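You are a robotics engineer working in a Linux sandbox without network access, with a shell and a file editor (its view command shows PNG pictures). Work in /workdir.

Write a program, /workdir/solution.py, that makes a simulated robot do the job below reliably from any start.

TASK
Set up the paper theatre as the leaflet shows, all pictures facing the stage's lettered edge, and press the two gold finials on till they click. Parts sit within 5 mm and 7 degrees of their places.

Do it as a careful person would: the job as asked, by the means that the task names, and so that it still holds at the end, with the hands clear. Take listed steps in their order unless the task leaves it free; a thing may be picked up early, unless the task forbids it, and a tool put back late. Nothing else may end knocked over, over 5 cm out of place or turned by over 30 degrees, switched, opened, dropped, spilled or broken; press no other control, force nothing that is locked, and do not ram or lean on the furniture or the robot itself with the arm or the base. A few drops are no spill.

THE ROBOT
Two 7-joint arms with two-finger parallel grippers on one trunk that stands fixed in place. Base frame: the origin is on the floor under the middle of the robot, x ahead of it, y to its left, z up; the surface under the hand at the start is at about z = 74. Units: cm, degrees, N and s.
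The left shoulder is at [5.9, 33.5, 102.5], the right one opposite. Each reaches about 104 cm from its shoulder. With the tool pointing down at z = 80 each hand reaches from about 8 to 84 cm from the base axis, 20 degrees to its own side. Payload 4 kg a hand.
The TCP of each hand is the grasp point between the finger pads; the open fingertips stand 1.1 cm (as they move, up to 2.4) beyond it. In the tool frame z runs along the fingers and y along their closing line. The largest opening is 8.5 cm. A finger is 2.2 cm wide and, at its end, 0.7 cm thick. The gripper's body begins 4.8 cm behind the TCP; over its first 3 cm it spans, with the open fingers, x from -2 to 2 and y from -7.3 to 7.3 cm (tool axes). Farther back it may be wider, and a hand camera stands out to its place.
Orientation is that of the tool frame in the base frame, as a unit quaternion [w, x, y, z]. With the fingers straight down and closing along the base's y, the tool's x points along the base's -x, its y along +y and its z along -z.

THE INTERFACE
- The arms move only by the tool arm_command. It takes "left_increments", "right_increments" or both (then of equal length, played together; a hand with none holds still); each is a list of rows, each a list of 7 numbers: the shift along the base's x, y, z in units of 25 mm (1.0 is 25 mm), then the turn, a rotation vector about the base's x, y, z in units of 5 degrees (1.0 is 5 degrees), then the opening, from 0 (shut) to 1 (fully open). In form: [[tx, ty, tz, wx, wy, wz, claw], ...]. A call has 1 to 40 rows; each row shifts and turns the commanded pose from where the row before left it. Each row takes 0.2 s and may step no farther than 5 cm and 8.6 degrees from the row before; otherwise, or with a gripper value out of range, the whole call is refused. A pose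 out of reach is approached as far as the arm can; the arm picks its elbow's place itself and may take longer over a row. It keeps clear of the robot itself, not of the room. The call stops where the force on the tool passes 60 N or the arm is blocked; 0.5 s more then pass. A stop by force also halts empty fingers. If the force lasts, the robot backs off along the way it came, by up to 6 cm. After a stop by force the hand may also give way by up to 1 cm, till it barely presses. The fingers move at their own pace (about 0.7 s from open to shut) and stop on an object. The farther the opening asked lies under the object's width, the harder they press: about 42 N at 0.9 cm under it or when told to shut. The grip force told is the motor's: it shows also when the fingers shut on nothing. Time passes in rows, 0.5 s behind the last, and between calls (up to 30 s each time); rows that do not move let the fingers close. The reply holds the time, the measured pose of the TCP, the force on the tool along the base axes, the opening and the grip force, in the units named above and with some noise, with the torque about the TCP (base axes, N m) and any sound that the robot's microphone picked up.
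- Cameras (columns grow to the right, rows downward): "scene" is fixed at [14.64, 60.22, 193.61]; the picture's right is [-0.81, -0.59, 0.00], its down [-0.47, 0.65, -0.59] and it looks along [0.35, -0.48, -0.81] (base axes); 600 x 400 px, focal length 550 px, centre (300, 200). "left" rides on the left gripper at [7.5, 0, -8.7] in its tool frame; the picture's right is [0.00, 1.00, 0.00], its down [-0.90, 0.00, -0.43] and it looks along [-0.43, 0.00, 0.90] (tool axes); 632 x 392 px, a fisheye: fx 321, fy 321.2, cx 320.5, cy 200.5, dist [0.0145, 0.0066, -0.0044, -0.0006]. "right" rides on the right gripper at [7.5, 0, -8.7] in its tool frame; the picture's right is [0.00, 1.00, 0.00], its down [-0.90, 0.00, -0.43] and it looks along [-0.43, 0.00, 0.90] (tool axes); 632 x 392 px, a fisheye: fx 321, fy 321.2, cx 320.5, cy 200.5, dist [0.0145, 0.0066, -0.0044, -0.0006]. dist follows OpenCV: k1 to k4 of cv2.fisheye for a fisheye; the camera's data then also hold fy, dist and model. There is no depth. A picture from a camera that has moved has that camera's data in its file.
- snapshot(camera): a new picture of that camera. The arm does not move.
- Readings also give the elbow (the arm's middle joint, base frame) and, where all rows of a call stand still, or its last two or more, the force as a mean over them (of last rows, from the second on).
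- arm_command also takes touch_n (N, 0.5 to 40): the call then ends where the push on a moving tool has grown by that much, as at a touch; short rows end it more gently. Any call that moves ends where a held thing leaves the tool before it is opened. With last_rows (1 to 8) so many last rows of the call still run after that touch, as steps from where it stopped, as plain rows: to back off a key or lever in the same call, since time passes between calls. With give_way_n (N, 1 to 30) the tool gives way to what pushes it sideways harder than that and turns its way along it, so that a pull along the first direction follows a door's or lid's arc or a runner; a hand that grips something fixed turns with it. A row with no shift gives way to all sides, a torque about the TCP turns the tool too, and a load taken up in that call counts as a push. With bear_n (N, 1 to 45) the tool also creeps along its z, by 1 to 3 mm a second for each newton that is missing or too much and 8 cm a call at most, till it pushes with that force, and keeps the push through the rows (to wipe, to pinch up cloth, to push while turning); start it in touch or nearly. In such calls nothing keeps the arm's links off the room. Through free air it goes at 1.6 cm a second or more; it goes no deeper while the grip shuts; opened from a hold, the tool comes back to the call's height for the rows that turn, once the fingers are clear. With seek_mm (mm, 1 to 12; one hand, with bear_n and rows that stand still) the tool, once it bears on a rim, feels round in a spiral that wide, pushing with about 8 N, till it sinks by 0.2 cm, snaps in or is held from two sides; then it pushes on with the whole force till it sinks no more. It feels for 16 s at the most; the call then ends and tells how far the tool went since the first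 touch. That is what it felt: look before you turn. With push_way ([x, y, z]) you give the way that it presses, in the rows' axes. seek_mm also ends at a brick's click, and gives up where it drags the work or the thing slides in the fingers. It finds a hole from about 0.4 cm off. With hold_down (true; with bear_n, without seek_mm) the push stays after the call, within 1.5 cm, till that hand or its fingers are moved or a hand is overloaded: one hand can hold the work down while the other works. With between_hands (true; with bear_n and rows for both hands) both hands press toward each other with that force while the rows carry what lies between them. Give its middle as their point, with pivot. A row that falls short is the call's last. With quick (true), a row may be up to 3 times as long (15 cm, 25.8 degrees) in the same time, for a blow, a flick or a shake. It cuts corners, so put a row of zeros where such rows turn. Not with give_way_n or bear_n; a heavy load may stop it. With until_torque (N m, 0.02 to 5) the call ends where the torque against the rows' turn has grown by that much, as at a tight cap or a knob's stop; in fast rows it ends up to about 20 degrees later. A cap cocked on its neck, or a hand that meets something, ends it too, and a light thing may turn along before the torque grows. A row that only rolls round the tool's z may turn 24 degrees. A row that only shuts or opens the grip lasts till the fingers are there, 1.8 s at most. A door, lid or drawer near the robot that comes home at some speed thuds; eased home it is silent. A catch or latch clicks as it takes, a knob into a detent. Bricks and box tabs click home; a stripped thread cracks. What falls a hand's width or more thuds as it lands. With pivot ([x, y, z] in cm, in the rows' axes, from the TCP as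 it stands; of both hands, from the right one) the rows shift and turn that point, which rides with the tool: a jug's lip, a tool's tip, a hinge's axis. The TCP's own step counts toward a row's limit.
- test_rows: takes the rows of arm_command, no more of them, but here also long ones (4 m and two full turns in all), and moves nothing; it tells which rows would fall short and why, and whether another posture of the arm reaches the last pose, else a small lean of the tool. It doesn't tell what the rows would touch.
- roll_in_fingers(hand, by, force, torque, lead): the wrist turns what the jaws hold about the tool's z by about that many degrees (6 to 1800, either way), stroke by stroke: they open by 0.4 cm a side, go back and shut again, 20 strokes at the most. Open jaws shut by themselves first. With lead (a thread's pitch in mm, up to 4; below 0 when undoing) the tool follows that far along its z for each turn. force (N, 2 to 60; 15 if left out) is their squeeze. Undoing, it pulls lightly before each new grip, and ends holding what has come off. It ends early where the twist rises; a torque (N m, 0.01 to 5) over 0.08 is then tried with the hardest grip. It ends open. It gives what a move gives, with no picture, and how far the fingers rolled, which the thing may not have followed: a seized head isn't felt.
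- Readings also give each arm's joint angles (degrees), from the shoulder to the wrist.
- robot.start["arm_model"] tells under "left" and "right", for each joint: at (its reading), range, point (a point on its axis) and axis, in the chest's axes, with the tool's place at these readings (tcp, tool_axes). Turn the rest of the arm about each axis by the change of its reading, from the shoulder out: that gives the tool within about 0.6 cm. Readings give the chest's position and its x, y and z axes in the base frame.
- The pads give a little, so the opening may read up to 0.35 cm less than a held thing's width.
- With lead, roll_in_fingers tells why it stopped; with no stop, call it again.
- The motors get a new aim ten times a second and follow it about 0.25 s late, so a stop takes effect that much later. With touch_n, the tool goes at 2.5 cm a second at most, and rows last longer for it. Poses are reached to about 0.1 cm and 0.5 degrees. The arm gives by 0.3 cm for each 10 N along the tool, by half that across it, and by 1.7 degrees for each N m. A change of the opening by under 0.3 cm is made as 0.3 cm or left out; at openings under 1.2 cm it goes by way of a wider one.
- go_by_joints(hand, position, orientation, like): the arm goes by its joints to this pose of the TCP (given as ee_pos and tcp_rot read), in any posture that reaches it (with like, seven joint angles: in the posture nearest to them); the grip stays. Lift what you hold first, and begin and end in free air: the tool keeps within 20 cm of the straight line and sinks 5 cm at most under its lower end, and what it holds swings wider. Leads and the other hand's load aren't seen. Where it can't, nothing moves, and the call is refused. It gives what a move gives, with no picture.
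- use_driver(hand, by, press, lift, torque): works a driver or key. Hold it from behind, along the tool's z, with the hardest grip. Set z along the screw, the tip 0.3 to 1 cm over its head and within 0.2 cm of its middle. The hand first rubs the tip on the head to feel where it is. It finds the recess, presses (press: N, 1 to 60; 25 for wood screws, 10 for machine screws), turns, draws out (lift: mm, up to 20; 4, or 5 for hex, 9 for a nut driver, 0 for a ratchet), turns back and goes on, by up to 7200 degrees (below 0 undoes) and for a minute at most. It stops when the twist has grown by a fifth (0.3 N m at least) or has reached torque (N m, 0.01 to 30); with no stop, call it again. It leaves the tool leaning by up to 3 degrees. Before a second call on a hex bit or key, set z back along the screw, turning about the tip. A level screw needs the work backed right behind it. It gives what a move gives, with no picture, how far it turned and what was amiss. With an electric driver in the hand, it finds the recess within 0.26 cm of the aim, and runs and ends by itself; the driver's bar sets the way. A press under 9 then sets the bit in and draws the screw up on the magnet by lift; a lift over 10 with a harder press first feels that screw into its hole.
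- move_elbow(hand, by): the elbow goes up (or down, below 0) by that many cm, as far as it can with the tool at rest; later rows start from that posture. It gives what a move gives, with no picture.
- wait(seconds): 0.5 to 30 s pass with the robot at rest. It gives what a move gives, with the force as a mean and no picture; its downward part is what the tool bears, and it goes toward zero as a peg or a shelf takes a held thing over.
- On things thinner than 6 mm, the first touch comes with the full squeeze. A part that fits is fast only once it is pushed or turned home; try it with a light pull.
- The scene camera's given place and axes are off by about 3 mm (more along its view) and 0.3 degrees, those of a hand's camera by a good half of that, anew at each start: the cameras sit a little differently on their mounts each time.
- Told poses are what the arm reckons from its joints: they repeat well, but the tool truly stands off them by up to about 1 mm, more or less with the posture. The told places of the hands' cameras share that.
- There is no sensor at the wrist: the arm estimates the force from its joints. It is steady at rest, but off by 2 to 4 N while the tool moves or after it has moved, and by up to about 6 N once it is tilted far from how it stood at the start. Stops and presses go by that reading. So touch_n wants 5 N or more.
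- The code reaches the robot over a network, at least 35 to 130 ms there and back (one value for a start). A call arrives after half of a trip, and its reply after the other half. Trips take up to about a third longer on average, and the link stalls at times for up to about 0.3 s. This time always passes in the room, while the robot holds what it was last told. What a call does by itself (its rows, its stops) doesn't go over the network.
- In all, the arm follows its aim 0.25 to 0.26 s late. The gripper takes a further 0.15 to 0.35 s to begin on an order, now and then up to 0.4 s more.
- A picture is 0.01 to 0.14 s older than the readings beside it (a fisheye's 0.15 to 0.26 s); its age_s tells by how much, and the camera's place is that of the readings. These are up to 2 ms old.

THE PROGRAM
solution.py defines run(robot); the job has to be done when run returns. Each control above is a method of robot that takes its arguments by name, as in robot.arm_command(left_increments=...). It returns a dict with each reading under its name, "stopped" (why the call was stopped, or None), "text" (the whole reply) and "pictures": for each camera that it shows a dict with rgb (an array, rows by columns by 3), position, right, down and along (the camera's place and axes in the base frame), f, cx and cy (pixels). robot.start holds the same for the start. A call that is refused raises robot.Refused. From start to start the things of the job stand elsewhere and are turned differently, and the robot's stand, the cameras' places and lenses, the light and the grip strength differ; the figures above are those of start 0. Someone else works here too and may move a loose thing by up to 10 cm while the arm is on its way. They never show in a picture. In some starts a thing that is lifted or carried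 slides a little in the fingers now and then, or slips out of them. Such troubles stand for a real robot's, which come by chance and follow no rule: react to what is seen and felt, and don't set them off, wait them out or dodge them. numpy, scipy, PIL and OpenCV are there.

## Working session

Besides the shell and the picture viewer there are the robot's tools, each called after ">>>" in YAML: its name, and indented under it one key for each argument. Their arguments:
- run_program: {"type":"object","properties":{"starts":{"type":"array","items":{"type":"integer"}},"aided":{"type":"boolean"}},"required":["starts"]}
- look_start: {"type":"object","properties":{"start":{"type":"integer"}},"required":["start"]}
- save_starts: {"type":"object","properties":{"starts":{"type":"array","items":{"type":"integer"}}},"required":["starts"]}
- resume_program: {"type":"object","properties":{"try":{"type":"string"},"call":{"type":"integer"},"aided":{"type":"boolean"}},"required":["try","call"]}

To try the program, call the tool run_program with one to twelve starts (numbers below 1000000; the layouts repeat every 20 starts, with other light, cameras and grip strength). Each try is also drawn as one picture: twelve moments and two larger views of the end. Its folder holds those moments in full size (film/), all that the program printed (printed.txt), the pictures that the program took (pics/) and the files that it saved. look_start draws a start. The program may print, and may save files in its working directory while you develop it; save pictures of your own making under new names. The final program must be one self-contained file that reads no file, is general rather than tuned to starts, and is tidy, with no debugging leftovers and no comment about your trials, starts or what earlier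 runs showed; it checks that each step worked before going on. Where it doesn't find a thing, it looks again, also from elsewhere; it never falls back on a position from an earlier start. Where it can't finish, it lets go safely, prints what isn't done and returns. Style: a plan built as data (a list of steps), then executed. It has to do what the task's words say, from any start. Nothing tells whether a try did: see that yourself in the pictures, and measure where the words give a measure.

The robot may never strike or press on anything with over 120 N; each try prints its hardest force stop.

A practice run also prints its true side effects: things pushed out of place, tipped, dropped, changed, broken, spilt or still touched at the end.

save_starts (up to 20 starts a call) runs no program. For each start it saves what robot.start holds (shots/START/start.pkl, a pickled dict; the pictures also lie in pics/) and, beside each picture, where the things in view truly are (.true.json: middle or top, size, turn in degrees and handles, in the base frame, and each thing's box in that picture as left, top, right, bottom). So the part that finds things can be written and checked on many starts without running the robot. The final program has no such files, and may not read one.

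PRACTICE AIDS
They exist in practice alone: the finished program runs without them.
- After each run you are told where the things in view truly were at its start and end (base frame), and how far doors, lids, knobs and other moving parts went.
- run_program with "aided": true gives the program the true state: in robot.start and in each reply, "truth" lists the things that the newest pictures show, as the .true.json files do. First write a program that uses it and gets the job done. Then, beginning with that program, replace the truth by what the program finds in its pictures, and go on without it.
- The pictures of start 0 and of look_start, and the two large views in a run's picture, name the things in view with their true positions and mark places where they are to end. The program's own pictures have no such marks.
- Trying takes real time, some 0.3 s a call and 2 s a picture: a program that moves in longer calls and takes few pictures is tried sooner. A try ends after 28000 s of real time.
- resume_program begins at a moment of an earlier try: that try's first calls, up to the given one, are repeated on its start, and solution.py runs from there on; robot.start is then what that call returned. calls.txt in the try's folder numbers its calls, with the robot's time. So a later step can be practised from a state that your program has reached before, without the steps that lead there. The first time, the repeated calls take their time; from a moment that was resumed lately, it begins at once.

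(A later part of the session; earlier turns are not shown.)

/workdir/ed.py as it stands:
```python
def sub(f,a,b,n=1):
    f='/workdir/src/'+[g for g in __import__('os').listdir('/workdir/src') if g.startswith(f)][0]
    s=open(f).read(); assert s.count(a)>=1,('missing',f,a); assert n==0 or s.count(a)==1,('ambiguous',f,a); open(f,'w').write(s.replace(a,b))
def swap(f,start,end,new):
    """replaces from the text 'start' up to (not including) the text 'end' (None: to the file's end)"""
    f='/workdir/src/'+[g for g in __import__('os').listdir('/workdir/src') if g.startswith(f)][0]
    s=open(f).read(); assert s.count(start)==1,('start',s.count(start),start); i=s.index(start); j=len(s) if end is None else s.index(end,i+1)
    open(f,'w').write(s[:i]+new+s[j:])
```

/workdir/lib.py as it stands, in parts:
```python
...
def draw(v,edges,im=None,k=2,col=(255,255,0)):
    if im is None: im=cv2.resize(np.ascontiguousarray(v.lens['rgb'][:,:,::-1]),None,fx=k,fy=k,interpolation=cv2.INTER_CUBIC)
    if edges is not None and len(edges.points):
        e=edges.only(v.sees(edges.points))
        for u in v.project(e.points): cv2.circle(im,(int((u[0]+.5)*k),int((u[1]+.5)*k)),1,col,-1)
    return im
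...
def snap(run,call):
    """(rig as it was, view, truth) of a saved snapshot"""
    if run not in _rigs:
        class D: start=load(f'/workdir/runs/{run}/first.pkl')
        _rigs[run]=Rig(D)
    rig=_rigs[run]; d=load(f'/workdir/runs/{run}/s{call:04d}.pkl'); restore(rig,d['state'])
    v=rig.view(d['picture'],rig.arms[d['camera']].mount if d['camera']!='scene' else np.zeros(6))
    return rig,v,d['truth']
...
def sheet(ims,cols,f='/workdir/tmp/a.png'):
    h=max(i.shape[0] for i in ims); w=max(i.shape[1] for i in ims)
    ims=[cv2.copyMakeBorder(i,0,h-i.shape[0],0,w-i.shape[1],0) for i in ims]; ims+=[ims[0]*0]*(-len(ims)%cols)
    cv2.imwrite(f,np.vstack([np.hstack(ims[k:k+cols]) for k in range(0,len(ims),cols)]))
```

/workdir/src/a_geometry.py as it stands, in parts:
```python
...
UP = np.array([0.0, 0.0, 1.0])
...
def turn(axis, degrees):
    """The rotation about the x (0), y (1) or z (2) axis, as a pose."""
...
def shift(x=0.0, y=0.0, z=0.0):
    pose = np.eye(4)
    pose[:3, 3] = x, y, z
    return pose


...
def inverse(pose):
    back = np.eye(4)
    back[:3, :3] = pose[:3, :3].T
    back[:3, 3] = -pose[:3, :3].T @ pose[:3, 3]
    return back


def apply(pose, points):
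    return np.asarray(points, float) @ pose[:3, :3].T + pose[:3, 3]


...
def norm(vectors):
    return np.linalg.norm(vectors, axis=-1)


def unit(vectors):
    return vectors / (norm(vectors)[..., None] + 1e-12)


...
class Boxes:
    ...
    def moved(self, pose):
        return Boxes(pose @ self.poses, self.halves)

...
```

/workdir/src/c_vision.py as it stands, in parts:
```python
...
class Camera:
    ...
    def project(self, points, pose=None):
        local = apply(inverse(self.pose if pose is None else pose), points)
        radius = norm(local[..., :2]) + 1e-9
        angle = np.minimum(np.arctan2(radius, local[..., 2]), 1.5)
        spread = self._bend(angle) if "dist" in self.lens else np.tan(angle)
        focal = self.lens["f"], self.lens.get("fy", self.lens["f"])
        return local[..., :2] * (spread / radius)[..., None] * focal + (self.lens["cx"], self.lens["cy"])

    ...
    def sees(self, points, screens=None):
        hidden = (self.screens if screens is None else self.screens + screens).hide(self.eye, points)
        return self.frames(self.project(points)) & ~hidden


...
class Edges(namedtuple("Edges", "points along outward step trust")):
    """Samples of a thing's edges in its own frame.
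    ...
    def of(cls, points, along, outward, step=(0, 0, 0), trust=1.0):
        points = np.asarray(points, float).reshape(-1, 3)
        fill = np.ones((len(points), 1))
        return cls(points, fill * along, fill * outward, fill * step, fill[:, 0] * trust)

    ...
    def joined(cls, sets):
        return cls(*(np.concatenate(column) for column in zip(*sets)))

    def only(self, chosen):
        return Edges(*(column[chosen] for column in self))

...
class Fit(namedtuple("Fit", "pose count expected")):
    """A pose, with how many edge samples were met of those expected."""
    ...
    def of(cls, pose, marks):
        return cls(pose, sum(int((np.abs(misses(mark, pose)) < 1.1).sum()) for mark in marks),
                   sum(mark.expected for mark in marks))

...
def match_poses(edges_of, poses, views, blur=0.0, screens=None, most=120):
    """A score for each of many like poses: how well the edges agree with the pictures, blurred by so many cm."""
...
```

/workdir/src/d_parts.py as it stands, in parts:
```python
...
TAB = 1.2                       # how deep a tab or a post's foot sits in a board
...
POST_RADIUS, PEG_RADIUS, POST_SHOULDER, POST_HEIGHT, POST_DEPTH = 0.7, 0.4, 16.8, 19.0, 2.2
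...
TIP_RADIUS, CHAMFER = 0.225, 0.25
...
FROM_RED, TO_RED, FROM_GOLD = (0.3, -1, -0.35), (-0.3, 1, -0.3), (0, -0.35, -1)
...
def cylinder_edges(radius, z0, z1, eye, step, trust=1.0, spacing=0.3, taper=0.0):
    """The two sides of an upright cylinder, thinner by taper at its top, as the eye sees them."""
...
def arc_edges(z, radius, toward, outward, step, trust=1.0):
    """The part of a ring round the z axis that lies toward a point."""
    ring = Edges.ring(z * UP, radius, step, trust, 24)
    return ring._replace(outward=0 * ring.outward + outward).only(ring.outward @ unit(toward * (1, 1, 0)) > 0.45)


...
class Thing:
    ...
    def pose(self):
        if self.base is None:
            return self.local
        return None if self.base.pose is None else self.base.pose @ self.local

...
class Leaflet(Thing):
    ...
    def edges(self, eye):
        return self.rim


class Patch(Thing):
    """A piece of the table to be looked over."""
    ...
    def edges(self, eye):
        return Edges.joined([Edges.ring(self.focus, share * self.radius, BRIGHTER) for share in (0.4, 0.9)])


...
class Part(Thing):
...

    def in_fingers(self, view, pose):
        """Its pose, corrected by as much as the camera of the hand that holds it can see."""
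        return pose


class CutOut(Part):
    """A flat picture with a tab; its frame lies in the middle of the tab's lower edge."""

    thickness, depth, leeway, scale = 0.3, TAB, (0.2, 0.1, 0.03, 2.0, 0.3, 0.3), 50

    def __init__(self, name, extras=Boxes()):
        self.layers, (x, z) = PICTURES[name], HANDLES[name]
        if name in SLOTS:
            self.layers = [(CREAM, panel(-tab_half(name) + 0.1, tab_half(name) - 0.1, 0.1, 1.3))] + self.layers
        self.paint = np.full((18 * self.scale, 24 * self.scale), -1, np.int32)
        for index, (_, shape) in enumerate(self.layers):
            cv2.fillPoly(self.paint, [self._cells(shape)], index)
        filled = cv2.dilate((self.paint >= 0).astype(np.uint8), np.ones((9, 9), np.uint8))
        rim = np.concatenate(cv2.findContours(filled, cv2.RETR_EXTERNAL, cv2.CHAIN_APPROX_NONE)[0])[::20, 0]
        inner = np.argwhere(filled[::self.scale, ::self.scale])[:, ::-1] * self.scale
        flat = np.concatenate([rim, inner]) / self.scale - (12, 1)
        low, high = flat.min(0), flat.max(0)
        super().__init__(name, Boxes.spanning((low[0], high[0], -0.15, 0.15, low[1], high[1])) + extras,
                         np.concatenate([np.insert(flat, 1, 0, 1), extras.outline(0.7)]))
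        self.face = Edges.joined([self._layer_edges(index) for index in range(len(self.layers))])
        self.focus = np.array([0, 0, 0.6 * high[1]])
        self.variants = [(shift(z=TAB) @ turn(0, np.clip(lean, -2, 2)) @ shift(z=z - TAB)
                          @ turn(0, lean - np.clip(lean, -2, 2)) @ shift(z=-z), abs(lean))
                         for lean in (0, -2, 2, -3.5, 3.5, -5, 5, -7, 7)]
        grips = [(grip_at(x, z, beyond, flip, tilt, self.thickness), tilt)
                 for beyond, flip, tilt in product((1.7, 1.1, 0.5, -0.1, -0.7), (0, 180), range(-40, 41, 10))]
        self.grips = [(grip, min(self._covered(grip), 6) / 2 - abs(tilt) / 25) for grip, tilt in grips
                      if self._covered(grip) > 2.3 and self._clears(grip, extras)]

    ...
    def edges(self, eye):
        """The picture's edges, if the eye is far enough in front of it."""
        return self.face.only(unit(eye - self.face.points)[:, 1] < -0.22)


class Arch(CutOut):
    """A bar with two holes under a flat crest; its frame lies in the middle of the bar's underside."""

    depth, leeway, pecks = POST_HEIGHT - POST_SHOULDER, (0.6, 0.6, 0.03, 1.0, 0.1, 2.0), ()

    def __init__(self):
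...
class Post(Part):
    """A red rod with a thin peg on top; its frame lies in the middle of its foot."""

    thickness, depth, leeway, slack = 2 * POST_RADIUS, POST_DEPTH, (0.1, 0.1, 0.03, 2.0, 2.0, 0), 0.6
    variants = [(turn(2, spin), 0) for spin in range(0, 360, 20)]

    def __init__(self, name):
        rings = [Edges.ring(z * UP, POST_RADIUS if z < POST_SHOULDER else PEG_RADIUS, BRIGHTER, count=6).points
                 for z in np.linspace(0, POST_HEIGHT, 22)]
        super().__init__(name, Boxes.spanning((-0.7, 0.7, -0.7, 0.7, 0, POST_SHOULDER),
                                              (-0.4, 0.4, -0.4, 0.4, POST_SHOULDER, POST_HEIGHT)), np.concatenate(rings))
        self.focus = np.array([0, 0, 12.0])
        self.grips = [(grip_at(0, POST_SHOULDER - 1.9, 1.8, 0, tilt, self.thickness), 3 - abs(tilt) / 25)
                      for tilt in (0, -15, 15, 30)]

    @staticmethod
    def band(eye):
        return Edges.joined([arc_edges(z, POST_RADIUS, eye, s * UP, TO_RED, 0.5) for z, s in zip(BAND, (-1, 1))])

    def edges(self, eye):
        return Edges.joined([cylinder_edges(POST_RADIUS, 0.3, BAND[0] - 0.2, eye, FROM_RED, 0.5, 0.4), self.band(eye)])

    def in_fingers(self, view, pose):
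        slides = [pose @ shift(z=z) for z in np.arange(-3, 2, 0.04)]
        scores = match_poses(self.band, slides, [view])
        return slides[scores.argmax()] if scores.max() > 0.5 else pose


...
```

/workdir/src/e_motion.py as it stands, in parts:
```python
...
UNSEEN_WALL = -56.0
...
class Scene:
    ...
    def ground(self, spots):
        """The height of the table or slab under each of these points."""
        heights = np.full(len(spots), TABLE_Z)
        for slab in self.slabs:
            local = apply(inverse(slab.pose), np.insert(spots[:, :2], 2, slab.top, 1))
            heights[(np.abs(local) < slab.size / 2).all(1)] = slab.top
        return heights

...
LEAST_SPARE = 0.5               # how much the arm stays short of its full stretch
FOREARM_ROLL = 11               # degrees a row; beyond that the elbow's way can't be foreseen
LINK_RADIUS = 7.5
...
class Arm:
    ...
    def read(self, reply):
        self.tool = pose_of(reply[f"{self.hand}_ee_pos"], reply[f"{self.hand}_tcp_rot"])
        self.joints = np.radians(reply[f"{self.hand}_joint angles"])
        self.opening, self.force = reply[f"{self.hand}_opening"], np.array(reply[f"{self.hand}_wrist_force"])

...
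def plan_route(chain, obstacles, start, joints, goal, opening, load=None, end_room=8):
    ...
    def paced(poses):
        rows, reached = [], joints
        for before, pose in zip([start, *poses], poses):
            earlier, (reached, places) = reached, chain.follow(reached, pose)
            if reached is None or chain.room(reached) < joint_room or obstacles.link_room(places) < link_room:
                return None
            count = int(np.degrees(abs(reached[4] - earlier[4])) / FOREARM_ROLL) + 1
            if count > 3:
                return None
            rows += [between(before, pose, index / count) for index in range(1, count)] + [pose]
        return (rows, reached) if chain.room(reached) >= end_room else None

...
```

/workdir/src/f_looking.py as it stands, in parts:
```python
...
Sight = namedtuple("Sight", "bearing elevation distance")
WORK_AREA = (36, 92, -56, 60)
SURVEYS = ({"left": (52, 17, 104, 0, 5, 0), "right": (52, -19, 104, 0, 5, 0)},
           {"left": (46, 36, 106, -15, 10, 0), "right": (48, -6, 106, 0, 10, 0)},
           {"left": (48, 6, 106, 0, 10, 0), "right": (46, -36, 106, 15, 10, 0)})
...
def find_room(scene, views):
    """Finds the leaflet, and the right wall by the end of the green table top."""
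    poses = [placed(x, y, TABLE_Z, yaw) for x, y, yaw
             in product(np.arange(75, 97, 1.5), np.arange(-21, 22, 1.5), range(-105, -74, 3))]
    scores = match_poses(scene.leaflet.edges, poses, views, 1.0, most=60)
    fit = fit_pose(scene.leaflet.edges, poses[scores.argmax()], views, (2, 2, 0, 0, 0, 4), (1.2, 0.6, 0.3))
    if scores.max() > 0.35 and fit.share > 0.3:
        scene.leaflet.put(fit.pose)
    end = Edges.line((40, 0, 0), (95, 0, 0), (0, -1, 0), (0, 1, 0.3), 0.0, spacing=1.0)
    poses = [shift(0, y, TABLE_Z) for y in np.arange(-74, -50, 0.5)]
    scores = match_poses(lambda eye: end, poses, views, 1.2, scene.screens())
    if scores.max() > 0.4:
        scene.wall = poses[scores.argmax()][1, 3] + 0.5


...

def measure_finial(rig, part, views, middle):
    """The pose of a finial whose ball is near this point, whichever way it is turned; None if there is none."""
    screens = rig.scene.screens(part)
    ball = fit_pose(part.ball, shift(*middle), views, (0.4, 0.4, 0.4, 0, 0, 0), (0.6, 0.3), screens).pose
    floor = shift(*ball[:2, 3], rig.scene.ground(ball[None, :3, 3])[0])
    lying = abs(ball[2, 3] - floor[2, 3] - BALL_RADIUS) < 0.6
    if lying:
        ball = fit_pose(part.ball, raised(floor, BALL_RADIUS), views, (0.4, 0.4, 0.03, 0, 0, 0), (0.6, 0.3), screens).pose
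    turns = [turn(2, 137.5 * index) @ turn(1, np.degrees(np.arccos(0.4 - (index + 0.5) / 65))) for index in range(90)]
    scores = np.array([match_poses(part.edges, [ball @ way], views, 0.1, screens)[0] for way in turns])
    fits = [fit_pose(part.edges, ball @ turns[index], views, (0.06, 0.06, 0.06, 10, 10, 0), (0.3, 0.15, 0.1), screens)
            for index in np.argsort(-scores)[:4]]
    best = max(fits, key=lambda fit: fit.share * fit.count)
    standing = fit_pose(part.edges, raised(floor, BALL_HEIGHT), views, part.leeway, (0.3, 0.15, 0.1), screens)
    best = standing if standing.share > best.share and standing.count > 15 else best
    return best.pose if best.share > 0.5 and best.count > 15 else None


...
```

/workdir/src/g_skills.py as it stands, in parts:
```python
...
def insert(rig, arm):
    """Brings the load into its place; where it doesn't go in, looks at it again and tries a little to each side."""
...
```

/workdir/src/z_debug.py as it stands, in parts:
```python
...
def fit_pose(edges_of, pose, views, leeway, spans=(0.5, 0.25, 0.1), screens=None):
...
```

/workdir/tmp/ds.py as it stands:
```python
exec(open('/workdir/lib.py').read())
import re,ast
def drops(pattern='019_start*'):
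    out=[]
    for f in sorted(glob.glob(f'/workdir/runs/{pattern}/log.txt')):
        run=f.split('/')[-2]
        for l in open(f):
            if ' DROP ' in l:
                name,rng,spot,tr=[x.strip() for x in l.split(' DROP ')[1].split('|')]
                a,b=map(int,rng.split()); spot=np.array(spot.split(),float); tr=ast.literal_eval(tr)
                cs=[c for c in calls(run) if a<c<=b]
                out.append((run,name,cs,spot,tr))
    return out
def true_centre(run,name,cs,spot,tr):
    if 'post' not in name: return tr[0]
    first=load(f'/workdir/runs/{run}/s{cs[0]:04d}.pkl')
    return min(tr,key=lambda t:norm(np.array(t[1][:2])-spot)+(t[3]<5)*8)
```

```bash
cd /workdir
cat > tmp/e.py <<'E'
from ed import *
sub('e',"FOREARM_ROLL = 11               # degrees a row; beyond that the elbow's way can't be foreseen",
        "WRIST_PACE = 10                 # degrees a row for a wrist joint; beyond that the elbow's way can't be foreseen")
sub('e',"int(np.degrees(abs(reached[4] - earlier[4])) / FOREARM_ROLL) + 1","int(np.degrees(np.abs(reached - earlier)[4:].max()) / WRIST_PACE) + 1")
sub('f',"""        scene.wall = poses[scores.argmax()][1, 3] + 0.5
""","""        end = poses[scores.argmax()][1, 3]
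        scene.wall = end + np.clip(UNSEEN_WALL - 2 - end, 0.5, 2)
""")
sub('d',"""        filled = cv2.dilate((self.paint >= 0).astype(np.uint8), np.ones((9, 9), np.uint8))
        rim = np.concatenate(cv2.findContours(filled, cv2.RETR_EXTERNAL, cv2.CHAIN_APPROX_NONE)[0])[::20, 0]
        inner = np.argwhere(filled[::self.scale, ::self.scale])[:, ::-1] * self.scale
        flat = np.concatenate([rim, inner]) / self.scale - (12, 1)
""","""        filled = cv2.dilate((self.paint >= 0).astype(np.uint8), cv2.getStructuringElement(cv2.MORPH_ELLIPSE, (13, 13)))
        self.rim = cv2.findContours(filled, cv2.RETR_EXTERNAL, cv2.CHAIN_APPROX_NONE)[0][0][::4, 0] / self.scale - (12, 1)
        inner = np.argwhere(filled[::self.scale, ::self.scale])[:, ::-1] - (12, 1)
        flat = np.concatenate([self.rim[::5], inner])
""")
sub('d','''        return self.face.only(unit(eye - self.face.points)[:, 1] < -0.22)
''','''        return self.face.only(unit(eye - self.face.points)[:, 1] < -0.22)

    def all_edges(self, eye):
        """Those, and the outline of its plain back."""
        along = unit(np.insert(np.roll(self.rim, -1, 0) - np.roll(self.rim, 1, 0), 1, 0, 1))[::3]
        back = Edges.of(np.insert(self.rim[::3], 1, 0.15, 1), along, np.cross(along, (0, 1, 0)))
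        return Edges.joined([self.edges(eye), back.only(unit(eye - back.points)[:, 1] > 0.22)])
''')
sub('d','''    thickness, depth, leeway, scale = 0.3, TAB, (0.2, 0.1, 0.03, 2.0, 0.3, 0.3), 50
''','''    thickness, depth, leeway, scale = 0.3, TAB, (0.2, 0.1, 0.03, 2.0, 0.3, 0.3), 50
    falls = [(-90, 0), (90, 0), *product((-79, 79), range(0, 360, 90)), *product((0,), range(0, 360, 15)),
             *product((-62, 62, -42, 42, -21, 21), range(0, 360, 30))]
''')
sub('d','''    variants = [(turn(2, spin), 0) for spin in range(0, 360, 20)]
''','''    variants = [(turn(2, spin), 0) for spin in range(0, 360, 20)]
    falls = [(tip, 0) for tip in (90, 84, 96, 76, 104, 66, 114, 55, 43, 30, 16, 0)]
''')
sub('d','''    def in_fingers(self, view, pose):
        slides = [pose @ shift(z=z)''','''    def all_edges(self, eye):
        """Those, and its two ends."""
        return Edges.joined([self.edges(eye), arc_edges(0, POST_RADIUS, eye, -UP, FROM_RED, 0.5),
                             arc_edges(POST_SHOULDER, POST_RADIUS, eye, UP, FROM_RED, 0.5),
                             cylinder_edges(PEG_RADIUS, POST_SHOULDER + 0.4, POST_HEIGHT - CHAMFER, eye, (0, 0, 0))])

    def in_fingers(self, view, pose):
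        slides = [pose @ shift(z=z)''')
sub('f','''def measure_finial(rig''','''def resting_poses(scene, part, patch, fall):
    """Poses of a part that has fallen so, all over a patch: one set for each way that it may be turned."""
    steps = np.arange(-patch.radius, patch.radius, 0.7)
    spots = np.array([(x, y, 0) for x, y in product(steps, steps) if np.hypot(x, y) < patch.radius]) + patch.pose[:3, 3]
    body = part.points[::len(part.points) // 30] - part.focus
    for yaw in np.linspace(0, 360, int(np.clip(6 * norm(body).max(), 26, 72)), endpoint=False):
        way = turn(2, yaw) @ turn(0, fall[0]) @ turn(1, fall[1])
        points = spots[:, None] + apply(way, body)
        rises = (scene.ground(points.reshape(-1, 3)).reshape(len(spots), -1) - points[..., 2]).max(1) + 0.1
        poses = np.tile(way, (len(spots), 1, 1))
        poses[:, :3, 3] = spots + rises[:, None] * UP - apply(way, part.focus)
        yield poses


def measure_fallen(rig, part, patch, views):
    """The pose of a part that lies, leans or stands anyhow on a patch; None if it isn't there."""
    screens, fits = rig.scene.screens(part), []
    for fall in part.falls:
        guesses = []
        for poses in resting_poses(rig.scene, part, patch, fall):
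            scores = match_poses(part.all_edges, poses, views, 0.35, screens, most=50)
            guesses.append((scores.max(), poses[scores.argmax()]))
        for _, guess in sorted(guesses, key=lambda guess: -guess[0])[:3]:
            fits.append(fit_pose(part.all_edges, guess, views, (1, 1, 1, 10, 10, 10), (0.6, 0.4, 0.25, 0.1), screens))
    return fits


def measure_finial(rig''')
E
PYTHONPATH=$PYTHONPATH:/workdir python3 tmp/e.py
cat > tmp/t.py <<'E'
exec(open('/workdir/tmp/ds.py').read())
D=drops(); ims=[]
for k in map(int,sys.argv[1:]):
    run,name,cs,spot,tr=D[k]; t=true_centre(*D[k]); c=np.array(t[1])
    views=[snap(run,call)[1] for call in cs]; rig=snap(run,cs[-1])[0]; part=rig.scene.parts[name]
    patch=Patch(*(c[:2]+np.clip(spot-c[:2],-5,5))); t0=time.time()
    fits=measure_fallen(rig,part,patch,views)
    mid=(part.points.max(0)+part.points.min(0))/2
    order=sorted(range(len(fits)),key=lambda i:-fits[i].count*fits[i].share)
    good=[i for i in range(len(fits)) if norm(apply(fits[i].pose,mid)-c)<0.6]
    wrong=[i for i in order if i not in good][0]; b=order[0]
    print(k,name,f'{time.time()-t0:.0f}s best',part.falls[b//3],f'{fits[b].share:.2f} n{fits[b].count} err {norm(apply(fits[b].pose,mid)-c):.2f} tilt {np.degrees(np.arccos(fits[b].pose[2,2])):.0f}/{t[3]} good {good[:6]} | wrong {fits[wrong].share:.2f} n{fits[wrong].count}',flush=True)
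E
export OMP_NUM_THREADS=1; (python3 tmp/t.py 0 2 6 17 19 > tmp/o1.txt 2>&1 & python3 tmp/t.py 1 3 7 18 20 > tmp/o2.txt 2>&1; wait); cat tmp/o1.txt tmp/o2.txt
```

```text
Still running in the background as job /tmp/bash_jobs.1000/8bfd9bf69e49 (pid 6501).
```

```bash
cd /workdir && cat tmp/o1.txt tmp/o2.txt; kill -- -$(cat /tmp/bash_jobs.1000/8bfd9bf69e49/pid)
```

```text
0 cottage 145s best (62, 210) 0.89 n288 err 0.09 tilt 90/90 good [3, 18, 20, 21, 24, 25] | wrong 0.48 n146
2 apple tree 167s best (79, 0) 0.94 n351 err 0.11 tilt 97/98 good [3, 4, 18, 19, 21, 22] | wrong 0.59 n159
6 first post 29s best (76, 0) 0.93 n302 err 0.10 tilt 82/82 good [0, 1, 2, 3, 5, 9] | wrong 0.81 n233
17 fir tree 148s best (-42, 90) 0.98 n473 err 0.12 tilt 97/98 good [0, 1, 2, 3, 4, 6] | wrong 0.58 n280
1 fir tree 179s best (79, 270) 0.93 n450 err 0.22 tilt 83/83 good [3, 4, 18, 19, 20, 21] | wrong 0.34 n150
3 tulip 119s best (79, 0) 0.94 n374 err 0.10 tilt 90/90 good [3, 4, 5, 18, 19, 21] | wrong 0.40 n160
7 second post 30s best (55, 0) 0.97 n272 err 17.51 tilt 82/90 good [0, 4, 6, 7, 10, 12] | wrong 0.97 n272
18 apple tree 161s best (-42, 0) 0.98 n347 err 0.16 tilt 42/42 good [19, 102, 105, 107, 109, 110] | wrong 0.50 n176
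```

```bash
cd /workdir && cat > tmp/e.py <<'E'
from ed import *
sub('d','''    falls = [(-90, 0), (90, 0), *product((-79, 79), range(0, 360, 90)), *product((0,), range(0, 360, 15)),
             *product((-62, 62, -42, 42, -21, 21), range(0, 360, 30))]
''','''    falls = [(-90, 0), (90, 0), *product((-72, 72), range(0, 360, 90)), *product((0,), range(0, 360, 24)),
             *product((-46, 46, -22, 22), range(0, 360, 45))]
''')
sub('d',"(90, 84, 96, 76, 104, 66, 114, 55, 43, 30, 16, 0)","(90, 82, 98, 70, 110, 55, 38, 20, 0)")
swap('f','def measure_fallen','def measure_finial(rig','''def measure_fallen(rig, part, patch, views):
    """The pose of a part that lies, leans or stands anyhow on a patch; None if it isn't there."""
    screens, best = rig.scene.screens(part), Fit(None, 0, 0)
    middle = shift(*(part.points.min(0) + part.points.max(0)) / 2)
    fitted = partial(fit_pose, part.all_edges, views=views, leeway=ADRIFT, spans=(0.6, 0.4, 0.25, 0.1), screens=screens)
    for fall in part.falls:
        guesses = []
        for poses in resting_poses(rig.scene, part, patch, fall):
            scores = match_poses(part.all_edges, poses, views, 0.35, screens, most=40)
            guesses.append((scores.max(), poses[scores.argmax()]))
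        fits = [fitted(guess) for _, guess in sorted(guesses, key=lambda guess: -guess[0])[:3]]
        fits.append(fitted(fits[0].pose @ middle @ turn(0, 180) @ inverse(middle)))
        best = max([best] + [fit for fit in fits if fit.count > 50], key=lambda fit: fit.share ** 3 * fit.count)
        if best.share > 0.82:
            break
    return best if best.share > 0.62 else None


''')
sub('f',"np.arange(-patch.radius, patch.radius, 0.7)","np.arange(-patch.radius, patch.radius, 0.8)")
sub('f',"WORK_AREA = (36, 92, -56, 60)\n","WORK_AREA = (36, 92, -56, 60)\nADRIFT = (1, 1, 1, 10, 10, 10)  # the leeway of a part that nothing guides\n")
E
PYTHONPATH=$PYTHONPATH:/workdir python3 tmp/e.py
cat > tmp/t.py <<'E'
exec(open('/workdir/tmp/ds.py').read())
D=drops(); ims=[]
for k in map(int,sys.argv[1:]):
    run,name,cs,spot,tr=D[k]; t=true_centre(*D[k]); c=np.array(t[1])
    views=[snap(run,call)[1] for call in cs]; rig=snap(run,cs[-1])[0]; part=rig.scene.parts[name]
    patch=Patch(*(c[:2]+np.clip(spot-c[:2],-5,5))); t0=time.time()
    f=measure_fallen(rig,part,patch,views)
    mid=(part.points.max(0)+part.points.min(0))/2
    seen=[int(v.sees(c[None])[0]) for v in views]
    if f is None: print(k,name,f'{time.time()-t0:.0f}s NONE',seen,flush=True); continue
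    print(k,name,f'{time.time()-t0:.0f}s',seen,f'{f.share:.2f} n{f.count} err {min(norm(apply(f.pose,mid)-x[1]) for x in tr):.2f} tilt {np.degrees(np.arccos(f.pose[2,2])):.0f}/{t[3]}',flush=True)
    pickle.dump(f.pose,open(f'/workdir/tmp/fallen{k}.pkl','wb'))
E
export OMP_NUM_THREADS=1; (python3 tmp/t.py $(seq 0 2 42) > tmp/o1.txt 2>&1 & python3 tmp/t.py $(seq 1 2 42) > tmp/o2.txt 2>&1; wait); sort -n tmp/o1.txt tmp/o2.txt
```

```text
Still running in the background as job /tmp/bash_jobs.1000/60ed57282ae2 (pid 6543).
```

```bash
cd /workdir && sleep 240; sort -n tmp/o1.txt tmp/o2.txt
```

```text
0 cottage 2s [1, 1, 1] 0.89 n287 err 0.09 tilt 90/90
1 fir tree 3s [1, 1, 1] 0.93 n450 err 0.22 tilt 83/83
2 apple tree 3s [1, 1, 1] 0.93 n348 err 0.11 tilt 97/98
3 tulip 2s [1, 1, 1] 0.94 n374 err 0.10 tilt 90/90
4 sunflower 58s NONE [1, 1, 1]
5 toadstool 18s [1, 1, 1] 0.83 n184 err 0.03 tilt 33/35
6 first post 4s [1, 1, 1] 0.92 n300 err 0.10 tilt 82/82
7 second post 2s [1, 0, 1] 0.94 n281 err 0.11 tilt 90/90
8 arch 98s [1, 1, 1] 0.94 n661 err 0.12 tilt 3/3
9 cottage 1s [0, 1, 1] 0.86 n266 err 0.08 tilt 90/90
10 fir tree 57s NONE [0, 1, 0]
11 apple tree 20s NONE [0, 0, 0]
12 tulip 1s [0, 0, 1] 0.92 n160 err 0.08 tilt 89/90
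13 toadstool 45s NONE [0, 0, 1]
14 first post 1s [1, 1, 1] 0.88 n313 err 0.14 tilt 82/83
15 second post 2s [1, 1, 1] 0.95 n340 err 0.15 tilt 83/83
16 arch 99s NONE [1, 0, 1]
17 fir tree 1s [1, 1, 1] 0.95 n461 err 0.12 tilt 97/98
18 apple tree 28s [1, 1, 1] 0.98 n346 err 0.16 tilt 42/42
19 tulip 58s NONE [1, 1, 1]
20 pink flower 1s [1, 1, 1] 0.99 n478 err 0.11 tilt 91/90
21 toadstool 1s [0, 0, 1] 0.96 n238 err 0.02 tilt 89/89
22 first post 2s [1, 1, 1] 0.96 n346 err 0.11 tilt 90/90
23 second post 2s [1, 1, 1] 0.87 n312 err 0.08 tilt 90/90
24 arch 129s [1, 1, 1] 0.69 n459 err 0.47 tilt 113/103
25 cottage 50s [1, 1, 1] 0.70 n101 err 10.34 tilt 90/0
26 fir tree 14s [1, 1, 1] 0.83 n159 err 0.23 tilt 1/0
27 tulip 17s [1, 1, 1] 0.83 n113 err 0.34 tilt 32/30
28 pink flower 1s [1, 1, 1] 0.99 n487 err 0.20 tilt 91/90
29 toadstool 35s NONE [1, 1, 0]
30 first post 14s [0, 0, 1] 0.85 n135 err 1.28 tilt 0/0
31 second post 14s NONE [1, 0, 1]
32 apple tree 15s [1, 0, 1] 0.96 n246 err 0.15 tilt 0/0
33 pink flower 7s [1, 1, 1] 0.90 n365 err 0.10 tilt 66/66
34 toadstool 15s [1, 1, 1] 0.89 n217 err 0.35 tilt 1/0
35 first post 2s [1, 1, 1] 0.98 n319 err 0.11 tilt 90/90
36 second post 2s [1, 1, 1] 0.95 n349 err 0.07 tilt 83/83
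37 arch 23s [1, 1, 1] 0.86 n309 err 0.10 tilt 1/0
38 cottage 54s [0, 1, 0] 0.67 n72 err 2.54 tilt 39/3
39 fir tree 1s [0, 1, 1] 0.92 n339 err 0.14 tilt 81/81
40 snail 32s [0, 1, 1] 0.80 n55 err 11.83 tilt 93/0
41 first post 11s [0, 0, 0] 0.82 n59 err 6.01 tilt 23/7
42 arch 121s NONE [1, 1, 1]
```

```bash
cd /workdir && cat > tmp/t.py <<'E'
exec(open('/workdir/tmp/ds.py').read())
D=drops(); ims=[]
for k,falls in ((19,[(90,0)]),(29,[(0,72),(0,-72)]),(42,[(0,0)]),(25,[(0,0)]),(24,[(100,0),(-100,0)])):
    run,name,cs,spot,tr=D[k]; t=true_centre(*D[k]); c=np.array(t[1])
    views=[snap(run,call)[1] for call in cs]; rig=snap(run,cs[-1])[0]; part=rig.scene.parts[name]; sc=rig.scene.screens(part)
    mid=(part.points.max(0)+part.points.min(0))/2
    fits=[fit_pose(part.all_edges,shift(*c)@turn(2,y)@turn(0,f[0])@turn(1,f[1])@shift(*-mid),views,ADRIFT,(.6,.4,.25,.1),sc) for y in (t[2],t[2]+180,t[2]+90,t[2]-90) for f in falls]
    f=max(fits,key=lambda f:f.count*f.share)
    patch=Patch(*(c[:2]+np.clip(spot-c[:2],-5,5)))
    best=sorted((match_poses(part.all_edges,p,views,.35,sc,most=40).max() for p in resting_poses(rig.scene,part,patch,falls[0])),reverse=True)
    print(k,f'{f.share:.2f}',f.count,'true coarse',match_poses(part.all_edges,[f.pose],views,.35,sc,most=40),'best',np.round(best[:4],2))
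    for v in views:
        im=draw(v,part.all_edges(apply(inverse(f.pose),v.eye)).moved(f.pose),k=2); u=(v.project(c[None])[0]*2).astype(int)
        im=cv2.copyMakeBorder(im,200,200,200,200,0)[u[1]+70:u[1]+330,u[0]+70:u[0]+330]; ims.append(im)
sheet(ims,6)
E
python3 tmp/t.py
```

```text
19 0.92 359 true coarse [0.68] best [0.63 0.63 0.63 0.63]
29 0.77 17 true coarse [0.79] best [0.7  0.7  0.67 0.66]
42 0.97 397 true coarse [0.76] best [0.62 0.59 0.54 0.51]
25 0.94 101 true coarse [0.79] best [0.68 0.67 0.67 0.65]
24 0.67 446 true coarse [0.83] best [0.75 0.73 0.72 0.67]
```

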